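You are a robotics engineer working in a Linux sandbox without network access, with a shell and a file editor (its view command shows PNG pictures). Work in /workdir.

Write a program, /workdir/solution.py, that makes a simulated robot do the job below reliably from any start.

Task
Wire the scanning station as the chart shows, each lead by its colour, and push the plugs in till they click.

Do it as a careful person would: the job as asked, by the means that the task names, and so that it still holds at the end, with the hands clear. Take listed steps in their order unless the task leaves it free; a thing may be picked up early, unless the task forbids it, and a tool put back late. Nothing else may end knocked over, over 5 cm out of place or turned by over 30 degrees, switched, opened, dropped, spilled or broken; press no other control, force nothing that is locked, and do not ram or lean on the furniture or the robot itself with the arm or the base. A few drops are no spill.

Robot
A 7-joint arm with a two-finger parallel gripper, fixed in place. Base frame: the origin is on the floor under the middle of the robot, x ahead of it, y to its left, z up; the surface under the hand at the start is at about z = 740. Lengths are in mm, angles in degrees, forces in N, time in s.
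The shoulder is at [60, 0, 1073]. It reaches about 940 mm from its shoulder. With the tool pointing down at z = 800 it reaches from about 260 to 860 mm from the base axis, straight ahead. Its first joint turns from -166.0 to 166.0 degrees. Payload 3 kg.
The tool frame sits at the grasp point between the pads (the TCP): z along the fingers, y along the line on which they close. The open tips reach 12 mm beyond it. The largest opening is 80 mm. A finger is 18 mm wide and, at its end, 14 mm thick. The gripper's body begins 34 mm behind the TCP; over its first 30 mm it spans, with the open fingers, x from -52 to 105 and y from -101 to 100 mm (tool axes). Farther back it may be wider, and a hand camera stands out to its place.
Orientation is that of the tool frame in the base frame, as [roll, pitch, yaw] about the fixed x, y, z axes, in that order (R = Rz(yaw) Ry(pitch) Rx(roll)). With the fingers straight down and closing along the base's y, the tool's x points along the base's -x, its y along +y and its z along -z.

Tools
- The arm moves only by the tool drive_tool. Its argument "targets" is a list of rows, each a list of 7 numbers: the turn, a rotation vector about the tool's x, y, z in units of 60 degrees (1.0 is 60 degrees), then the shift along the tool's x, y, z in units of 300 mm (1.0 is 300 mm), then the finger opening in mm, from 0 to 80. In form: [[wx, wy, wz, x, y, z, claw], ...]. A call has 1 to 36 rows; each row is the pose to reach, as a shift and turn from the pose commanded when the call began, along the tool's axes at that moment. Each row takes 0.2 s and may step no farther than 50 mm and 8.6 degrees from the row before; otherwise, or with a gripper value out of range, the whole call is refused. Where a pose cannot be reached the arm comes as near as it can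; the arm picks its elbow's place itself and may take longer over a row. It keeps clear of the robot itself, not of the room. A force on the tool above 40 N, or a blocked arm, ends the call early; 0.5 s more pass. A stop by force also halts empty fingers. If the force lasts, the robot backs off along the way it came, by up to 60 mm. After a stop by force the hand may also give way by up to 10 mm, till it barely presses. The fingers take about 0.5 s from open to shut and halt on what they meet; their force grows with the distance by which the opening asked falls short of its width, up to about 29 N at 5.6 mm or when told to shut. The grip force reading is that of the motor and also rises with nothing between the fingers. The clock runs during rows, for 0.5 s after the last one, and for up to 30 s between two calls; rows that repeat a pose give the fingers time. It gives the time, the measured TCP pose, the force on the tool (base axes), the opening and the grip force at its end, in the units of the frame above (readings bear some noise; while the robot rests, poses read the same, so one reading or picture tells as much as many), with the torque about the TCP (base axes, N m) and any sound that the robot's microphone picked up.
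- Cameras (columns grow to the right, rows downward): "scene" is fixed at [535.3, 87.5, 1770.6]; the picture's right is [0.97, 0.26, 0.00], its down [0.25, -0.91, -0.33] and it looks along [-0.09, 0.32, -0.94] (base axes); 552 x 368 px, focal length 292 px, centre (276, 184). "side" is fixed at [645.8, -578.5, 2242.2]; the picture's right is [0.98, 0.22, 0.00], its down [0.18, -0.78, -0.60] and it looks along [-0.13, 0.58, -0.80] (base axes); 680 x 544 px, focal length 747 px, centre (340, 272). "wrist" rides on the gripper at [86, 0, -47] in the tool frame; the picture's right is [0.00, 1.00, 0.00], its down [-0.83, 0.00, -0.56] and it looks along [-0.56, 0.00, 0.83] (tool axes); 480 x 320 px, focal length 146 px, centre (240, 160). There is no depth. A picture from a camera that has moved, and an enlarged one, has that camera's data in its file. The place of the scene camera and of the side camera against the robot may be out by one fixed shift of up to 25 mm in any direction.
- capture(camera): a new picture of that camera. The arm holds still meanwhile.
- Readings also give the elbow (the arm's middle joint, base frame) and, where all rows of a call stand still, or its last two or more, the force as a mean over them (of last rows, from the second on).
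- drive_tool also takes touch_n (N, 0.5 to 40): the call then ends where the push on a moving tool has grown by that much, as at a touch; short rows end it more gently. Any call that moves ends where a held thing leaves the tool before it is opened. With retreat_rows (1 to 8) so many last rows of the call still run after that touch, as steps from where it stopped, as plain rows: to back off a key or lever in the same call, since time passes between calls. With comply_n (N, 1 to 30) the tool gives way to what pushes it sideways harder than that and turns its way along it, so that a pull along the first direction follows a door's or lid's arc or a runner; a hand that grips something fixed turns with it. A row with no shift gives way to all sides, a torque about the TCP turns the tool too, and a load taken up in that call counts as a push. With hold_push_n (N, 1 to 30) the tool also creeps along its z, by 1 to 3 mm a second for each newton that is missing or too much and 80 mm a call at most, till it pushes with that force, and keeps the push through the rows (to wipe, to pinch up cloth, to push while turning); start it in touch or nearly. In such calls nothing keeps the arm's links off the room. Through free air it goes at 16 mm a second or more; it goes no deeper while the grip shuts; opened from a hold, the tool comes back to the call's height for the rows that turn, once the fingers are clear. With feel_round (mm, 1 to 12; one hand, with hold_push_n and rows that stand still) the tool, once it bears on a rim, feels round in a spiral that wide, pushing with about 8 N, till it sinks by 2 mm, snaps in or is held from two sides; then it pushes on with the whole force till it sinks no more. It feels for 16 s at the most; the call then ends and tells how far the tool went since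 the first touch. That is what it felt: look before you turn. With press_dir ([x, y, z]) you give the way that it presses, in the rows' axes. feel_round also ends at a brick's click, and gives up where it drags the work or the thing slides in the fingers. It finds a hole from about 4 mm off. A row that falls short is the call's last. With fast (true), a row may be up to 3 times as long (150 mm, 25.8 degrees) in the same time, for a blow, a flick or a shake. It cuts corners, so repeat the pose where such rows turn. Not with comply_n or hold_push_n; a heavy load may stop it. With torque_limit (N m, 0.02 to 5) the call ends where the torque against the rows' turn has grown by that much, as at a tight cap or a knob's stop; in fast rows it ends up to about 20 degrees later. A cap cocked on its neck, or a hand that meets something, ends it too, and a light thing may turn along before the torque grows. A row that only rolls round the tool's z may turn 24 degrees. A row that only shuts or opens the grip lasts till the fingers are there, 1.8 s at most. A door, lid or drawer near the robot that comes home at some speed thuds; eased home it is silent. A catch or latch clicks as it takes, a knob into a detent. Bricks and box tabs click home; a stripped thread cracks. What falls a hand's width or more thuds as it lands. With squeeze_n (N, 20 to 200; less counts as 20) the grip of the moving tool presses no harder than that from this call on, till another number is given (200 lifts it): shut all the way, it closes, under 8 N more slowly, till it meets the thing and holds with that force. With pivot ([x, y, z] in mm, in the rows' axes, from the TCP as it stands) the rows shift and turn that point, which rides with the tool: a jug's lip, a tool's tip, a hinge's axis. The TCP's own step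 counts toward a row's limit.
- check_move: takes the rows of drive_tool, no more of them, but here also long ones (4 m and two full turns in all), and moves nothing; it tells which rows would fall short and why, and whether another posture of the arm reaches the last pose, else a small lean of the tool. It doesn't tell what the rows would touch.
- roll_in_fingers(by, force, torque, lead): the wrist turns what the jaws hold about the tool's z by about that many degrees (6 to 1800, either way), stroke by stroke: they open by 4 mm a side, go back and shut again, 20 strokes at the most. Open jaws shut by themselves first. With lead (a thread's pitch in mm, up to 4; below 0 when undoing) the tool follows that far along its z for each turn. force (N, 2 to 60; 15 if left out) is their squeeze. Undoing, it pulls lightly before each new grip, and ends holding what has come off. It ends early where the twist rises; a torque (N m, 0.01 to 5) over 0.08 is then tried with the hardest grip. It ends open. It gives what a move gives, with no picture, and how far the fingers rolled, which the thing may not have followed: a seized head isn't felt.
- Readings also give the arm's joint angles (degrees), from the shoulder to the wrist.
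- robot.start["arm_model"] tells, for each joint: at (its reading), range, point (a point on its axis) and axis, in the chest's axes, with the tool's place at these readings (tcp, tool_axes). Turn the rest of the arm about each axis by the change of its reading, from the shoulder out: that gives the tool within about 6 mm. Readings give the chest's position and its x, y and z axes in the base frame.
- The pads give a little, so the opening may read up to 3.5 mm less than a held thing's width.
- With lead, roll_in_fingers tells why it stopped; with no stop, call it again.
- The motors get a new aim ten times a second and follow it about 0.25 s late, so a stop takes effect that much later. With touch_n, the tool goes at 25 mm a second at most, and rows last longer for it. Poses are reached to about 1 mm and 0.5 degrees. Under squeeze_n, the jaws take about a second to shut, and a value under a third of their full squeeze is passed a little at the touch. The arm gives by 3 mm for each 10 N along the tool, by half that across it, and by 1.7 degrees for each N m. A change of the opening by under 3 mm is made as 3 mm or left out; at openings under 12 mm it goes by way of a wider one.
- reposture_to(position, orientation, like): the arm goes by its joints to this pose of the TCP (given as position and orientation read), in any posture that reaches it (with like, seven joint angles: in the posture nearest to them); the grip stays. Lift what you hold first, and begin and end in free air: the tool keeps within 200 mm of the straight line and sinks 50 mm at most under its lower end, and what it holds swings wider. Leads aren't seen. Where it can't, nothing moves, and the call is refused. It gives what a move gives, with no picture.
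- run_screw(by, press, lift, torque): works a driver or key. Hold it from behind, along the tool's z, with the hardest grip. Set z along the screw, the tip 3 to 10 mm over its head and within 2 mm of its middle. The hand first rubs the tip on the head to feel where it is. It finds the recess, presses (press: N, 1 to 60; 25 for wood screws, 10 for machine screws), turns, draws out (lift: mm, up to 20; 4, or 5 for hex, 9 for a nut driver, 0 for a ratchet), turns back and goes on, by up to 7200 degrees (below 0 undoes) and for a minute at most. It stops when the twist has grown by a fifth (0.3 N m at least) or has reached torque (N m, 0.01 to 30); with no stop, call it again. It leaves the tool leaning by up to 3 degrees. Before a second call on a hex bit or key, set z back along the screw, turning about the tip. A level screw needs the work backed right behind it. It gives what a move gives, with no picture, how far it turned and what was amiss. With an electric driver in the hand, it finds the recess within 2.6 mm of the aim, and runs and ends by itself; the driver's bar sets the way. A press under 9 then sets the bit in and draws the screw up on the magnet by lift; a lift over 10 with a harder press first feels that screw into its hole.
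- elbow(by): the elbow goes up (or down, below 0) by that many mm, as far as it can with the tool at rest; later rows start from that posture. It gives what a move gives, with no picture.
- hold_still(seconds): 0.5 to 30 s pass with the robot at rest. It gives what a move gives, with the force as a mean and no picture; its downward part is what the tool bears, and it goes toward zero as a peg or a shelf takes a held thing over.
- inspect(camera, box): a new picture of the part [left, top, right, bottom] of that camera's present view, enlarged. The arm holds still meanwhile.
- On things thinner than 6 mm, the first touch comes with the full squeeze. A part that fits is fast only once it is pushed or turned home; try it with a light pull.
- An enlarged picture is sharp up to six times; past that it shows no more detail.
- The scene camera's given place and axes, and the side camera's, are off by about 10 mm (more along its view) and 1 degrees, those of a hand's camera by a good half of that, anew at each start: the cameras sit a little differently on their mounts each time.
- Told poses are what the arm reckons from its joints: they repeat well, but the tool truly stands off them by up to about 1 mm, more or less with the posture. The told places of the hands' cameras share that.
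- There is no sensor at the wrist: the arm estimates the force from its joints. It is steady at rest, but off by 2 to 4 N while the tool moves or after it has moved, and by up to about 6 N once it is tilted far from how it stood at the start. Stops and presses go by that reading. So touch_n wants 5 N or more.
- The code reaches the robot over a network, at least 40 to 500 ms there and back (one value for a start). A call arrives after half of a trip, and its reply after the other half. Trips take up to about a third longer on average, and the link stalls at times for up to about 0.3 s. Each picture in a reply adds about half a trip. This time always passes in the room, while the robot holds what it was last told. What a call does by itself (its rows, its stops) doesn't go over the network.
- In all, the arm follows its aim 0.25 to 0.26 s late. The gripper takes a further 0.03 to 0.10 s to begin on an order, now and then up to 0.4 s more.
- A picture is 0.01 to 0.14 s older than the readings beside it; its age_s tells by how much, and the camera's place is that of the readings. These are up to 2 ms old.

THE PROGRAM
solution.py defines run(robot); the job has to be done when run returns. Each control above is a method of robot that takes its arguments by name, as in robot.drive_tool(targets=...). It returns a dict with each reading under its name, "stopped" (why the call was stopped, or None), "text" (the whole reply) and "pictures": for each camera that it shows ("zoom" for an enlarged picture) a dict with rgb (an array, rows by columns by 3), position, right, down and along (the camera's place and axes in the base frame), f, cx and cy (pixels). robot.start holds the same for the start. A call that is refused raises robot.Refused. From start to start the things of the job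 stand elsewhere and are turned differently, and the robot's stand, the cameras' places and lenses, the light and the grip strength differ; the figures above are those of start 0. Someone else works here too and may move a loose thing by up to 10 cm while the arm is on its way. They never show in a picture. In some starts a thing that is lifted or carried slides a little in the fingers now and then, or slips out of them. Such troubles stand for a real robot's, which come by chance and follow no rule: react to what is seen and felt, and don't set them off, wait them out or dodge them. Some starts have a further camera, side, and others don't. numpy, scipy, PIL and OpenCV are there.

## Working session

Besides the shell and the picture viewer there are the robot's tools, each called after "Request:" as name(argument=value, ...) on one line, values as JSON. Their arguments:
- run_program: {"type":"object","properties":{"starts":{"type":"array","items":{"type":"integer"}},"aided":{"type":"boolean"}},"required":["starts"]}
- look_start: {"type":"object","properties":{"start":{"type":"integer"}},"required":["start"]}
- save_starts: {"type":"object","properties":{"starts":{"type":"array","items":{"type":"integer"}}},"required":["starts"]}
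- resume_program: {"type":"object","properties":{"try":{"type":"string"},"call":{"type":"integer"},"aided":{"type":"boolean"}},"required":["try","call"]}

Start 0 reads:
clock: 0.0
position: [265.4, 448.4, 1046.1]
orientation: [-180.0, 0.0, 180.0]
wrist_force: [0.0, 0.0, 0.0]
wrist_torque: [0.0, 0.0, 0.0]
finger_gap: 80.1
grasp_force: 0.1
joint angles: [65.3, -7.6, 0.1, 131.3, 0.0, 56.3, 65.4]
elbow: [77.1, 36.0, 1397.1]
chest position: [0.1, 0.2, 1073.0]
chest axes: [[1.0, 0.0, 0.0], [0.0, 1.0, 0.0], [0.0, 0.0, 1.0]]
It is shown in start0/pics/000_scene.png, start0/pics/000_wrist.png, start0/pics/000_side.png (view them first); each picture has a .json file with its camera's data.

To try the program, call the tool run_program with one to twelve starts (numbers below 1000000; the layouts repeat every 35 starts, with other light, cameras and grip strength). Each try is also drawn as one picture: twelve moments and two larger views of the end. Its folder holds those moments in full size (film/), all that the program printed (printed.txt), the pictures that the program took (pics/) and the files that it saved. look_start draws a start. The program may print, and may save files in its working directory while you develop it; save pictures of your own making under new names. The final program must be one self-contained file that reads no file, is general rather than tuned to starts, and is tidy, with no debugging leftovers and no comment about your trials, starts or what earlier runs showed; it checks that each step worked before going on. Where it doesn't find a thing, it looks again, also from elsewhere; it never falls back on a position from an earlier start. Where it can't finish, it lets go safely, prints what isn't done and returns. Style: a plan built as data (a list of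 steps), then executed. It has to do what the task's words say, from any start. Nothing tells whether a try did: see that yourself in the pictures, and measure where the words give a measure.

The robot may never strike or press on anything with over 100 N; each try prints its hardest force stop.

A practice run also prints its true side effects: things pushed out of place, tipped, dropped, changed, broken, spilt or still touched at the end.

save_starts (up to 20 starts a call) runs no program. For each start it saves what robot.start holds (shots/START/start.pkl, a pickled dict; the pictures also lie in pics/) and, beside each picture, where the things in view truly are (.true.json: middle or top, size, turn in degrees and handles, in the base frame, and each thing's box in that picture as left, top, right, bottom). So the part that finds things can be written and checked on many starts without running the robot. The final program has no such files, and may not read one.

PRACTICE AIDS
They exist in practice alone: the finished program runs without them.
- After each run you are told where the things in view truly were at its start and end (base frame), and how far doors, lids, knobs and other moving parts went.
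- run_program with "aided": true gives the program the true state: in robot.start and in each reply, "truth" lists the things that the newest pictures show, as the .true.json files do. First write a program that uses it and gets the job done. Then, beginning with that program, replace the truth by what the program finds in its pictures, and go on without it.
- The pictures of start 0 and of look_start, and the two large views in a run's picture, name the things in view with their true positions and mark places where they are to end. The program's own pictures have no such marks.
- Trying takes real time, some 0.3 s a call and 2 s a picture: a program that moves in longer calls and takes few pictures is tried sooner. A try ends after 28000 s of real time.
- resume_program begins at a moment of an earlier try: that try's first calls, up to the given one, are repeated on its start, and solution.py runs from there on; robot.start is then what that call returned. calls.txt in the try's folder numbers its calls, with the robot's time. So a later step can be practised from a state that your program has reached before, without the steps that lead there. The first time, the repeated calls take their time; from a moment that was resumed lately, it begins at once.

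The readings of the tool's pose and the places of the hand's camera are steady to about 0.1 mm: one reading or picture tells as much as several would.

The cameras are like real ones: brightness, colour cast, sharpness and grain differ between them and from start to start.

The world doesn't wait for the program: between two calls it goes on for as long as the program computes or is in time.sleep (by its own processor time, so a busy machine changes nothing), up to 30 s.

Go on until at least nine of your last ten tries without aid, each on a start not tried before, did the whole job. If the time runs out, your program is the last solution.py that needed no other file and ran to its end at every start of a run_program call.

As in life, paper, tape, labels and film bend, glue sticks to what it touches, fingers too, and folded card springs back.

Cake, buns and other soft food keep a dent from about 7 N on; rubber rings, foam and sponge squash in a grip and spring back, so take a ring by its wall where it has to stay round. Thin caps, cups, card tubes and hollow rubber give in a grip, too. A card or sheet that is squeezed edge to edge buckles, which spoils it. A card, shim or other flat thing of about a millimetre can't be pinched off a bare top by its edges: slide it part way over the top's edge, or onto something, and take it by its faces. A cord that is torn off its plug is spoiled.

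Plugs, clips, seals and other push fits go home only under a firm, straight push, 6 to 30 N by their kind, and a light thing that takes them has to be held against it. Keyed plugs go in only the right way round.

```bash
cd /workdir; ls -laR . | head -50; cat start0/pics/*.json; nproc; free -g; python3 -c "import sys,numpy,scipy,cv2,PIL;print(sys.version,numpy.__version__,scipy.__version__,cv2.__version__,PIL.__version__)"
```

```text
.:
total 16
drwxr-xr-x  4 agent agent 4096 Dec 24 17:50 .
drwxr-xr-x 22 root  root  4096 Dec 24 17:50 ..
drwxr-xr-x  2 agent agent 4096 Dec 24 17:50 pics
drwxr-xr-x  3 agent agent 4096 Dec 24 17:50 start0

./pics:
total 8
drwxr-xr-x 2 agent agent 4096 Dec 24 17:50 .
drwxr-xr-x 4 agent agent 4096 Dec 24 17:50 ..

./start0:
total 12
drwxr-xr-x 3 agent agent 4096 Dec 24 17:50 .
drwxr-xr-x 4 agent agent 4096 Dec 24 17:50 ..
drwxr-xr-x 2 agent agent 4096 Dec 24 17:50 pics

./start0/pics:
total 1188
drwxr-xr-x 2 agent agent   4096 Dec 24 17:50 .
drwxr-xr-x 3 agent agent   4096 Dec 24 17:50 ..
-rw-r--r-- 1 agent agent    193 Jan  1  1970 000_scene.json
-rw-r--r-- 1 agent agent 315723 Jan  1  1970 000_scene.png
-rw-r--r-- 1 agent agent    193 Jan  1  1970 000_side.json
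-rw-r--r-- 1 agent agent 606970 Jan  1  1970 000_side.png
-rw-r--r-- 1 agent agent    194 Jan  1  1970 000_wrist.json
-rw-r--r-- 1 agent agent 265208 Jan  1  1970 000_wrist.png
{"position": [535.3, 87.5, 1770.6], "right": [0.9652, 0.2615, 0.0], "down": [0.2471, -0.912, -0.3273], "along": [-0.0856, 0.3159, -0.9449], "f": 291.6, "cx": 276.0, "cy": 184.0, "age_s": 0.116}{"position": [645.8, -578.5, 2242.2], "right": [0.9759, 0.2183, 0.0], "down": [0.1753, -0.7836, -0.596], "along": [-0.1301, 0.5816, -0.803], "f": 747.3, "cx": 340.0, "cy": 272.0, "age_s": 0.12}{"position": [178.7, 447.9, 1093.7], "right": [-0.0003, 1.0, 0.0009], "down": [0.8265, -0.0003, 0.5628], "along": [0.5628, 0.0009, -0.8265], "f": 145.6, "cx": 240.0, "cy": 160.0, "age_s": 0.054}2
               total        used        free      shared  buff/cache   available
Mem:               3           0           3           0           0           3
Swap:              0           0           0
3.13.15 (main, Aug  5 2026, 12:25:43) [GCC 15.3.0] 2.3.5 1.16.1 4.12.0 12.3.0
```

View /workdir/start0/pics/000_scene.png

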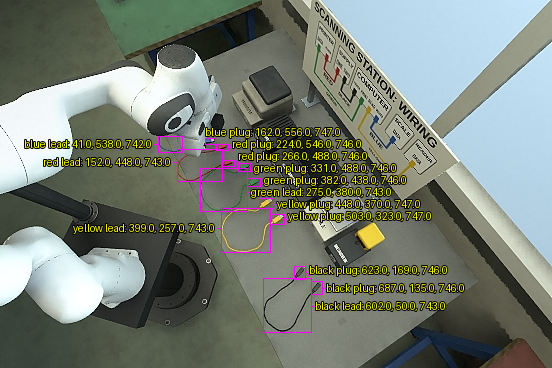

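View /workdir/start0/pics/000_wrist.png

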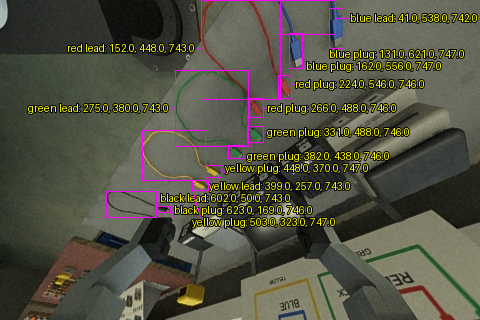

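View /workdir/start0/pics/000_side.png

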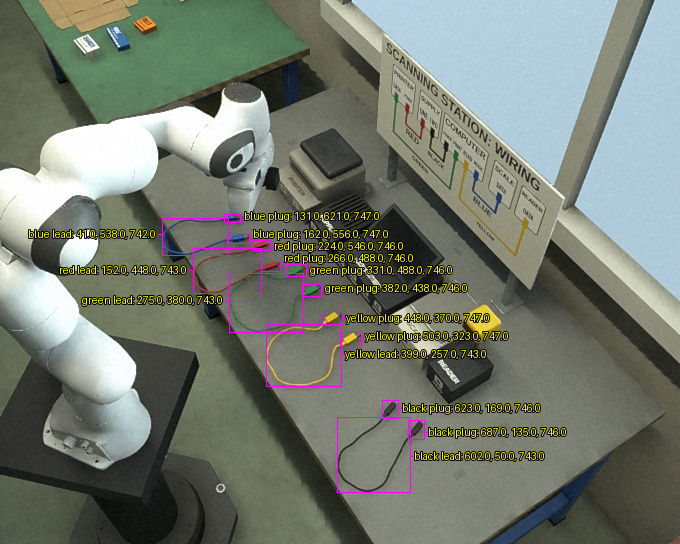

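Request:
save_starts(starts=[0,1,2,3,4,5,6,7,8,9,10,11,12,13,14,15,16,17,18,19])

```text
shots/0: start.pkl, pics/000_scene.true.json, pics/000_wrist.true.json, pics/000_side.true.json
shots/1: start.pkl, pics/000_scene.true.json, pics/000_wrist.true.json, pics/000_side.true.json
shots/2: start.pkl, pics/000_scene.true.json, pics/000_wrist.true.json, pics/000_side.true.json
shots/3: start.pkl, pics/000_scene.true.json, pics/000_wrist.true.json, pics/000_side.true.json
shots/4: start.pkl, pics/000_scene.true.json, pics/000_wrist.true.json, pics/000_side.true.json
shots/5: start.pkl, pics/000_scene.true.json, pics/000_wrist.true.json, pics/000_side.true.json
shots/6: start.pkl, pics/000_scene.true.json, pics/000_wrist.true.json, pics/000_side.true.json
shots/7: start.pkl, pics/000_scene.true.json, pics/000_wrist.true.json, pics/000_side.true.json
shots/8: start.pkl, pics/000_scene.true.json, pics/000_wrist.true.json, pics/000_side.true.json
shots/9: start.pkl, pics/000_scene.true.json, pics/000_wrist.true.json, pics/000_side.true.json
shots/10: start.pkl, pics/000_scene.true.json, pics/000_wrist.true.json, pics/000_side.true.json
shots/11: start.pkl, pics/000_scene.true.json, pics/000_wrist.true.json, pics/000_side.true.json
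shots/12: start.pkl, pics/000_scene.true.json, pics/000_wrist.true.json, pics/000_side.true.json
shots/13: start.pkl, pics/000_scene.true.json, pics/000_wrist.true.json, pics/000_side.true.json
shots/14: start.pkl, pics/000_scene.true.json, pics/000_wrist.true.json, pics/000_side.true.json
shots/15: start.pkl, pics/000_scene.true.json, pics/000_wrist.true.json, pics/000_side.true.json
shots/16: start.pkl, pics/000_scene.true.json, pics/000_wrist.true.json, pics/000_side.true.json
shots/17: start.pkl, pics/000_scene.true.json, pics/000_wrist.true.json, pics/000_side.true.json
shots/18: start.pkl, pics/000_scene.true.json, pics/000_wrist.true.json, pics/000_side.true.json
shots/19: start.pkl, pics/000_scene.true.json, pics/000_wrist.true.json, pics/000_side.true.json
```

Request:
look_start(start=1)

```text
clock: 0.0
position: [505.0, -2.0, 1109.0]
orientation: [-180.0, 0.1, 180.0]
wrist_force: [0.0, 0.0, 0.0]
wrist_torque: [0.0, 0.0, 0.0]
finger_gap: 80.2
grasp_force: 0.0
joint angles: [0.0, -19.4, -0.2, 133.7, -0.1, 65.7, -0.2]
elbow: [33.0, -0.0, 1398.0]
chest position: [0.2, 0.2, 1072.9]
chest axes: [[1.0, 0.0, 0.0], [0.0, 1.0, 0.0], [0.0, 0.0, 1.0]]
pictures: runs/002_start1/pics/000_scene.png, runs/002_start1/pics/000_wrist.png, runs/002_start1/pics/000_side.png
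```

Request:
save_starts(starts=[20,21,22,23,24,25,26,27,28,29,30,31,32,33,34])

```text
shots/20: start.pkl, pics/000_scene.true.json, pics/000_wrist.true.json, pics/000_side.true.json
shots/21: start.pkl, pics/000_scene.true.json, pics/000_wrist.true.json, pics/000_side.true.json
shots/22: start.pkl, pics/000_scene.true.json, pics/000_wrist.true.json, pics/000_side.true.json
shots/23: start.pkl, pics/000_scene.true.json, pics/000_wrist.true.json, pics/000_side.true.json
shots/24: start.pkl, pics/000_scene.true.json, pics/000_wrist.true.json, pics/000_side.true.json
shots/25: start.pkl, pics/000_scene.true.json, pics/000_wrist.true.json, pics/000_side.true.json
shots/26: start.pkl, pics/000_scene.true.json, pics/000_wrist.true.json, pics/000_side.true.json
shots/27: start.pkl, pics/000_scene.true.json, pics/000_wrist.true.json, pics/000_side.true.json
shots/28: start.pkl, pics/000_scene.true.json, pics/000_wrist.true.json, pics/000_side.true.json
shots/29: start.pkl, pics/000_scene.true.json, pics/000_wrist.true.json, pics/000_side.true.json
shots/30: start.pkl, pics/000_scene.true.json, pics/000_wrist.true.json, pics/000_side.true.json
shots/31: start.pkl, pics/000_scene.true.json, pics/000_wrist.true.json, pics/000_side.true.json
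shots/32: start.pkl, pics/000_scene.true.json, pics/000_wrist.true.json, pics/000_side.true.json
shots/33: start.pkl, pics/000_scene.true.json, pics/000_wrist.true.json, pics/000_side.true.json
shots/34: start.pkl, pics/000_scene.true.json, pics/000_wrist.true.json, pics/000_side.true.json
```

```bash
cd /workdir; ls shots/0 shots/0/pics; cat shots/0/pics/000_scene.true.json; python3 -c "
import pickle
s=pickle.load(open('shots/0/start.pkl','rb'))
for k,v in s.items():
    if k=='pictures':
        for c,p in v.items(): print(c,{a:(b.shape if a=='rgb' else b) for a,b in p.items()})
    else: print(k,v)
"
```

```text
shots/0:
pics
start.pkl

shots/0/pics:
000_scene.json
000_scene.png
000_scene.true.json
000_side.json
000_side.png
000_side.true.json
000_wrist.json
000_wrist.png
000_wrist.true.json
{"time_s": 0.0, "things": [{"name": "red lead", "centre": [152.0, 448.0, 743.0], "corners": [[136.0, 382.0, 742.0], [247.0, 474.0, 746.0], [205.0, 532.0, 746.0], [87.0, 446.0, 742.0]], "top_z": 746.0, "box": [177, 149, 222, 181]}, {"name": "red plug", "centre": [224.0, 546.0, 746.0], "size": [13.0, 13.0, 52.0], "yaw": -54.0, "tilt": 90, "foot_top_z": [740.0, 753.0], "box": [216, 144, 228, 150]}, {"name": "red plug", "centre": [266.0, 488.0, 746.0], "size": [13.0, 13.0, 52.0], "yaw": -54.0, "tilt": 90, "foot_top_z": [740.0, 753.0], "box": [221, 160, 234, 166]}, {"name": "black lead", "centre": [602.0, 50.0, 743.0], "corners": [[541.0, 18.0, 742.0], [616.0, -17.0, 742.0], [676.0, 114.0, 746.0], [612.0, 148.0, 746.0]], "top_z": 746.0, "box": [263, 278, 311, 332]}, {"name": "black plug", "centre": [623.0, 169.0, 746.0], "size": [13.0, 13.0, 52.0], "yaw": -28.0, "tilt": 90, "foot_top_z": [740.0, 753.0], "box": [294, 266, 305, 279]}, {"name": "black plug", "centre": [687.0, 135.0, 746.0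], "size": [13.0, 13.0, 52.0], "yaw": -28.0, "tilt": 90, "foot_top_z": [740.0, 753.0], "box": [311, 281, 322, 294]}, {"name": "green lead", "centre": [275.0, 380.0, 743.0], "corners": [[194.0, 384.0, 742.0], [274.0, 301.0, 742.0], [365.0, 421.0, 746.0], [314.0, 472.0, 746.0]], "top_z": 746.0, "box": [200, 168, 247, 211]}, {"name": "green plug", "centre": [331.0, 488.0, 746.0], "size": [17.0, 12.0, 51.0], "yaw": -44.0, "tilt": 90, "foot_top_z": [740.0, 752.0], "box": [238, 163, 250, 171]}, {"name": "green plug", "centre": [382.0, 438.0, 746.0], "size": [17.0, 12.0, 51.0], "yaw": -45.0, "tilt": 90, "foot_top_z": [740.0, 752.0], "box": [247, 178, 260, 186]}, {"name": "yellow lead", "centre": [399.0, 257.0, 743.0], "corners": [[391.0, 181.0, 742.0], [486.0, 303.0, 747.0], [431.0, 350.0, 747.0], [323.0, 264.0, 742.0]], "top_z": 747.0, "box": [221, 208, 270, 252]}, {"name": "yellow plug", "centre": [448.0, 370.0, 747.0], "size": [16.0, 14.0, 55.0], "yaw": -41.0, "tilt": 90, "foot_top_z": [740.0, 754.0], "box": [259, 198, 273, 208]}, {"name": "yellow plug", "centre": [503.0, 323.0, 747.0], "size": [16.0, 14.0, 55.0], "yaw": -41.0, "tilt": 90, "foot_top_z": [740.0, 754.0], "box": [270, 214, 284, 224]}, {"name": "blue lead", "centre": [41.0, 538.0, 742.0], "corners": [[-2.0, 484.0, 741.0], [139.0, 545.0, 747.0], [108.0, 610.0, 747.0], [-27.0, 544.0, 742.0]], "top_z": 747.0, "box": [158, 136, 182, 152]}, {"name": "blue plug", "centre": [131.0, 621.0, 747.0], "size": [16.0, 14.0, 55.0], "yaw": -65.0, "tilt": 90, "foot_top_z": [740.0, 754.0]}, {"name": "blue plug", "centre": [162.0, 556.0, 747.0], "size": [16.0, 14.0, 55.0], "yaw": -65.0, "tilt": 90, "foot_top_z": [740.0, 754.0], "box": [205, 138, 215, 144]}]}stopped None
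text clock: 0.0
position: [265.4, 448.4, 1046.1]
orientation: [-180.0, 0.0, 180.0]
wrist_force: [0.0, 0.0, 0.0]
wrist_torque: [0.0, 0.0, 0.0]
finger_gap: 80.1
grasp_force: 0.1
joint angles: [65.3, -7.6, 0.1, 131.3, 0.0, 56.3, 65.4]
elbow: [77.1, 36.0, 1397.1]
chest position: [0.1, 0.2, 1073.0]
chest axes: [[1.0, 0.0, 0.0], [0.0, 1.0, 0.0], [0.0, 0.0, 1.0]]
clock 0.0
position [265.4, 448.4, 1046.1]
orientation [-180.0, 0.0, 180.0]
wrist_force [0.0, 0.0, 0.0]
wrist_torque [0.0, 0.0, 0.0]
finger_gap 80.1
grasp_force 0.1
joint angles [65.3, -7.6, 0.1, 131.3, 0.0, 56.3, 65.4]
elbow [77.1, 36.0, 1397.1]
chest position [0.1, 0.2, 1073.0]
chest axes [[1.0, 0.0, 0.0], [0.0, 1.0, 0.0], [0.0, 0.0, 1.0]]
scene {'position': array([ 535.3,   87.5, 1770.6]), 'right': array([0.9652, 0.2615, 0.    ]), 'down': array([ 0.2471, -0.912 , -0.3273]), 'along': array([-0.0856,  0.3159, -0.9449]), 'f': 291.6, 'cx': 276.0, 'cy': 184.0, 'age_s': 0.116, 'rgb': (368, 552, 3)}
wrist {'position': array([ 178.7,  447.9, 1093.7]), 'right': array([-3.e-04,  1.e+00,  9.e-04]), 'down': array([ 8.265e-01, -3.000e-04,  5.628e-01]), 'along': array([ 0.5628,  0.0009, -0.8265]), 'f': 145.6, 'cx': 240.0, 'cy': 160.0, 'age_s': 0.054, 'rgb': (320, 480, 3)}
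side {'position': array([ 645.8, -578.5, 2242.2]), 'right': array([0.9759, 0.2183, 0.    ]), 'down': array([ 0.1753, -0.7836, -0.596 ]), 'along': array([-0.1301,  0.5816, -0.803 ]), 'f': 747.3, 'cx': 340.0, 'cy': 272.0, 'age_s': 0.12, 'rgb': (544, 680, 3)}
arm_model {'at': [65.31, -7.64, 0.08, 131.29, 0.01, 56.32, 65.4], 'range': [[-164.0, 164.0], [-99.0, 99.0], [-164.0, 164.0], [6.0, 174.0], [-164.0, 164.0], [-33.0, 179.0], [-209.0, 119.0]], 'point': [[60.0, 0.0, 0.0], [60.0, 0.0, 0.0], [42.5, -38.2, 313.2], [76.5, 36.2, 324.2], [228.7, 368.3, 180.0], [228.7, 368.3, 180.0], [265.3, 448.4, 73.0]], 'axis': [[0.0, 0.0, 1.0], [-0.9086, 0.4176, 0.0], [-0.0555, -0.1208, 0.9911], [-0.9092, 0.4164, -0.0002], [0.3467, 0.7567, -0.5542], [-0.9091, 0.4165, 0.0], [0.0002, 0.0003, -1.0]], 'slides': [False, False, False, False, False, False, False], 'tcp': [265.3, 448.4, -27.0], 'tool_axes': [[-1.0, 0.0002, -0.0002], [0.0002, 1.0, 0.0003], [0.0002, 0.0003, -1.0]]}
```

View /workdir/runs/002_start1/pics/000_side.png

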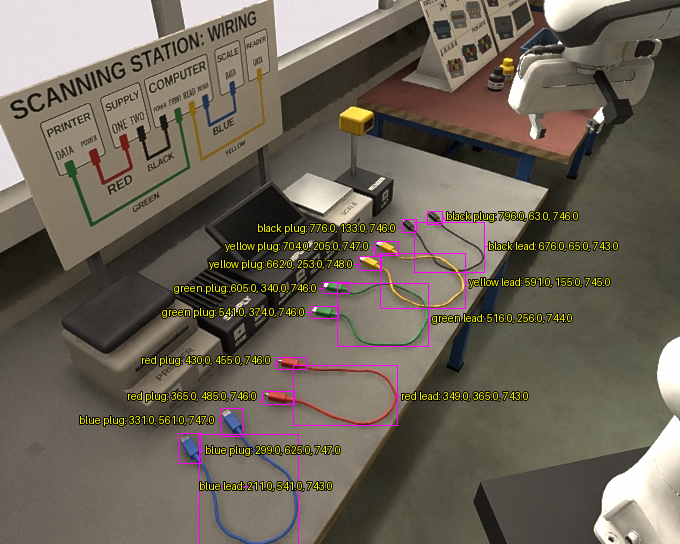

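```bash
cd /workdir; mkdir -p v; cat > mont.py <<'E'
import pickle,cv2,numpy as np,sys
def mont(ims,cols,name):
    h=max(i.shape[0] for i in ims); w=max(i.shape[1] for i in ims)
    rows=(len(ims)+cols-1)//cols
    M=np.zeros((rows*h,cols*w,3),np.uint8)
    for k,i in enumerate(ims):
        M[k//cols*h:k//cols*h+i.shape[0],k%cols*w:k%cols*w+i.shape[1]]=i
    cv2.imwrite(name,M[:,:,::-1])
if __name__=='__main__':
  for cam in ['scene','side','wrist']:
    ims=[]
    for s in range(35):
        d=pickle.load(open(f'shots/{s}/start.pkl','rb'))
        if cam=='scene': print(s,d['position'],d['orientation'],d['chest position'],{c:(p['rgb'].shape[:2],p['f']) for c,p in d['pictures'].items()},d['pictures']['scene']['position'])
        if cam in d['pictures']:
            im=d['pictures'][cam]['rgb'].copy()
            cv2.putText(im,str(s),(5,25),0,0.9,(255,0,255),2)
            ims.append(im)
    for k in range(0,len(ims),9): mont(ims[k:k+9],3,f'v/{cam}{k//9}.png')
E
python3 mont.py
```

```text
0 [265.4, 448.4, 1046.1] [-180.0, 0.0, 180.0] [0.1, 0.2, 1073.0] {'scene': ((368, 552), 291.6), 'wrist': ((320, 480), 145.6), 'side': ((544, 680), 747.3)} [ 535.3   87.5 1770.6]
1 [505.0, -2.0, 1109.0] [-180.0, 0.1, 180.0] [0.2, 0.2, 1072.9] {'scene': ((368, 552), 420.9), 'wrist': ((320, 480), 145.6), 'side': ((544, 680), 537.3)} [1045.  -357.7 1220.1]
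2 [160.8, 357.6, 1087.0] [180.0, 0.0, 179.9] [-0.0, 0.1, 1072.8] {'scene': ((368, 552), 505.5), 'wrist': ((320, 480), 145.6), 'side': ((544, 680), 580.5)} [ 364.2 -387.1 1183.7]
3 [207.4, 417.7, 1110.2] [180.0, 0.0, -180.0] [0.1, 0.1, 1073.1] {'scene': ((368, 552), 446.8), 'wrist': ((320, 480), 145.6), 'side': ((544, 680), 544.8)} [ 796.1 -317.2 1108.9]
4 [400.9, 309.9, 1142.3] [180.0, 0.0, 180.0] [-0.1, -0.1, 1073.1] {'scene': ((368, 552), 433.3), 'wrist': ((320, 480), 145.6), 'side': ((544, 680), 747.3)} [ 812.3 -337.3 1186.3]
5 [522.3, 1.3, 1139.9] [180.0, 0.0, -180.0] [-0.0, 0.1, 1073.0] {'scene': ((368, 552), 421.9), 'wrist': ((320, 480), 145.6), 'side': ((544, 680), 747.3)} [ 937.5 -377.9 1141.6]
6 [210.1, 422.8, 1061.5] [-179.8, 0.1, -179.7] [0.1, 0.1, 1073.1] {'scene': ((368, 552), 462.2), 'wrist': ((320, 480), 145.6), 'side': ((544, 680), 458.4)} [ 662.1 -430.5 1074.1]
7 [116.8, 531.3, 1098.5] [179.9, 0.0, 180.0] [0.1, -0.0, 1072.9] {'scene': ((368, 552), 292.7), 'wrist': ((320, 480), 145.6), 'side': ((544, 680), 515.3)} [ 512.8  165.5 1801.2]
8 [461.1, 13.5, 1079.4] [-180.0, -0.1, -180.0] [-0.1, 0.1, 1073.1] {'scene': ((368, 552), 476.9), 'wrist': ((320, 480), 145.6), 'side': ((544, 680), 558.1)} [ 789.2 -439.7 1103. ]
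9 [309.5, 373.6, 1139.3] [-180.0, 0.0, -180.0] [0.0, 0.1, 1073.0] {'scene': ((368, 552), 302.6), 'wrist': ((320, 480), 145.6), 'side': ((544, 680), 558.3)} [ 654.5  123.9 1808. ]
10 [114.5, 465.5, 1069.3] [-180.0, 0.0, 180.0] [0.1, -0.1, 1072.9] {'scene': ((368, 552), 459.9), 'wrist': ((320, 480), 145.6), 'side': ((544, 680), 747.3)} [ 483.6 -471.8 1116.6]
11 [148.2, 356.9, 1070.9] [180.0, 0.0, 180.0] [0.0, 0.2, 1072.9] {'scene': ((368, 552), 435.1), 'wrist': ((320, 480), 145.6), 'side': ((544, 680), 509.9)} [ 764.9 -355.6 1073.1]
12 [467.6, 223.2, 1143.5] [-180.0, 0.0, -180.0] [-0.0, -0.1, 1073.0] {'scene': ((368, 552), 475.8), 'wrist': ((320, 480), 145.6), 'side': ((544, 680), 528.7)} [ 697.6 -443.9 1265.1]
13 [184.6, 363.2, 1074.1] [-180.0, 0.0, 180.0] [0.1, 0.2, 1073.0] {'scene': ((368, 552), 476.2), 'wrist': ((320, 480), 145.6), 'side': ((544, 680), 554.0)} [ 746.  -472.3 1113.7]
14 [524.4, -37.4, 1061.8] [-180.0, -0.1, -180.0] [0.2, -0.1, 1073.0] {'scene': ((368, 552), 311.5), 'wrist': ((320, 480), 145.6), 'side': ((544, 680), 530.8)} [ 541.9  255.9 1841.1]
15 [451.5, 212.8, 1055.2] [-180.0, 0.0, 180.0] [-0.2, 0.2, 1072.8] {'scene': ((368, 552), 274.0), 'wrist': ((320, 480), 145.6), 'side': ((544, 680), 552.6)} [ 445.3  316.7 1847.2]
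16 [259.6, 495.8, 1142.9] [180.0, 0.0, 180.0] [0.1, -0.2, 1073.0] {'scene': ((368, 552), 461.7), 'wrist': ((320, 480), 145.6), 'side': ((544, 680), 747.3)} [ 498.2 -439.  1098.3]
17 [362.4, 426.4, 1050.4] [180.0, 0.0, 180.0] [0.1, 0.0, 1073.1] {'scene': ((368, 552), 440.7), 'wrist': ((320, 480), 145.6), 'side': ((544, 680), 572.8)} [ 889.1 -265.  1094.1]
18 [117.4, 356.8, 1101.0] [-179.9, -0.1, 179.8] [0.1, -0.0, 1073.1] {'scene': ((368, 552), 276.1), 'wrist': ((320, 480), 145.6), 'side': ((544, 680), 747.3)} [ 485.8  181.7 1825.6]
19 [420.1, 24.6, 1057.8] [-180.0, 0.0, 180.0] [0.1, 0.1, 1072.9] {'scene': ((368, 552), 282.3), 'wrist': ((320, 480), 145.6), 'side': ((544, 680), 551.2)} [ 495.8   92.1 1832.2]
20 [403.4, 75.4, 1126.5] [180.0, 0.0, -180.0] [-0.1, 0.1, 1072.8] {'scene': ((368, 552), 461.7), 'wrist': ((320, 480), 145.6), 'side': ((544, 680), 707.7)} [ 607.6 -459.8 1129.6]
21 [425.2, 233.6, 1083.9] [-180.0, 0.0, -180.0] [0.0, -0.0, 1072.9] {'scene': ((368, 552), 275.0), 'wrist': ((320, 480), 145.6), 'side': ((544, 680), 716.1)} [ 484.   296.8 1838.3]
22 [99.9, 385.1, 1130.4] [-180.0, -0.1, -180.0] [-0.2, 0.2, 1073.0] {'scene': ((368, 552), 482.1), 'wrist': ((320, 480), 145.6), 'side': ((544, 680), 747.3)} [ 696.1 -401.9 1180.4]
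23 [403.7, 268.6, 1061.2] [-180.0, 0.0, 180.0] [-0.0, 0.0, 1073.0] {'scene': ((368, 552), 281.5), 'wrist': ((320, 480), 145.6), 'side': ((544, 680), 554.9)} [ 647.5  136.6 1797.1]
24 [425.5, 358.2, 1069.0] [180.0, 0.0, 180.0] [-0.1, 0.1, 1072.9] {'scene': ((368, 552), 418.2), 'wrist': ((320, 480), 145.6), 'side': ((544, 680), 687.0)} [ 886.6 -362.8 1107. ]
25 [-7.3, 488.6, 1079.6] [-180.0, -0.1, -180.0] [0.0, 0.0, 1073.1] {'scene': ((368, 552), 482.1), 'wrist': ((320, 480), 145.6), 'side': ((544, 680), 519.4)} [ 622.1 -415.5 1126.7]
26 [56.9, 392.0, 1071.7] [-180.0, 0.0, 180.0] [-0.0, 0.1, 1073.1] {'scene': ((368, 552), 341.8), 'wrist': ((320, 480), 145.6), 'side': ((544, 680), 537.3)} [ 224.   235.9 1817.3]
27 [359.8, 312.9, 1139.1] [-180.0, 0.0, -180.0] [0.1, 0.0, 1072.9] {'scene': ((368, 552), 439.1), 'wrist': ((320, 480), 145.6), 'side': ((544, 680), 576.0)} [ 950.1 -430.8 1222.5]
28 [427.9, 290.6, 1143.6] [180.0, 0.0, -180.0] [-0.0, 0.1, 1073.0] {'scene': ((368, 552), 453.1), 'wrist': ((320, 480), 145.6), 'side': ((544, 680), 512.1)} [ 839.9 -366.  1068.7]
29 [412.3, 244.4, 1141.4] [180.0, -0.1, -180.0] [0.1, -0.1, 1072.9] {'scene': ((368, 552), 277.2), 'wrist': ((320, 480), 145.6), 'side': ((544, 680), 530.3)} [ 613.3  147.1 1775.3]
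30 [402.0, 85.7, 1142.3] [179.9, 0.1, 179.5] [0.1, 0.1, 1073.0] {'scene': ((368, 552), 471.2), 'wrist': ((320, 480), 145.6), 'side': ((544, 680), 567.0)} [ 532.2 -368.3 1211.6]
31 [368.7, 345.8, 1062.4] [-180.0, 0.0, -180.0] [-0.2, -0.1, 1073.0] {'scene': ((368, 552), 301.6), 'wrist': ((320, 480), 145.6), 'side': ((544, 680), 747.3)} [ 354.7  393.7 1817.7]
32 [152.8, 434.5, 1089.5] [180.0, -0.1, -179.9] [-0.0, -0.3, 1073.0] {'scene': ((368, 552), 501.1), 'wrist': ((320, 480), 145.6), 'side': ((544, 680), 747.3)} [ 659.5 -429.1 1076.6]
33 [376.8, 34.4, 1069.3] [-180.0, 0.0, 180.0] [0.2, 0.1, 1073.1] {'scene': ((368, 552), 431.8), 'wrist': ((320, 480), 145.6), 'side': ((544, 680), 548.5)} [ 903.6 -311.4 1148.8]
34 [165.7, 365.0, 1080.5] [179.9, 0.0, -180.0] [0.1, -0.1, 1073.0] {'scene': ((368, 552), 472.3), 'wrist': ((320, 480), 145.6), 'side': ((544, 680), 513.7)} [ 607.1 -498.3 1144.2]
```

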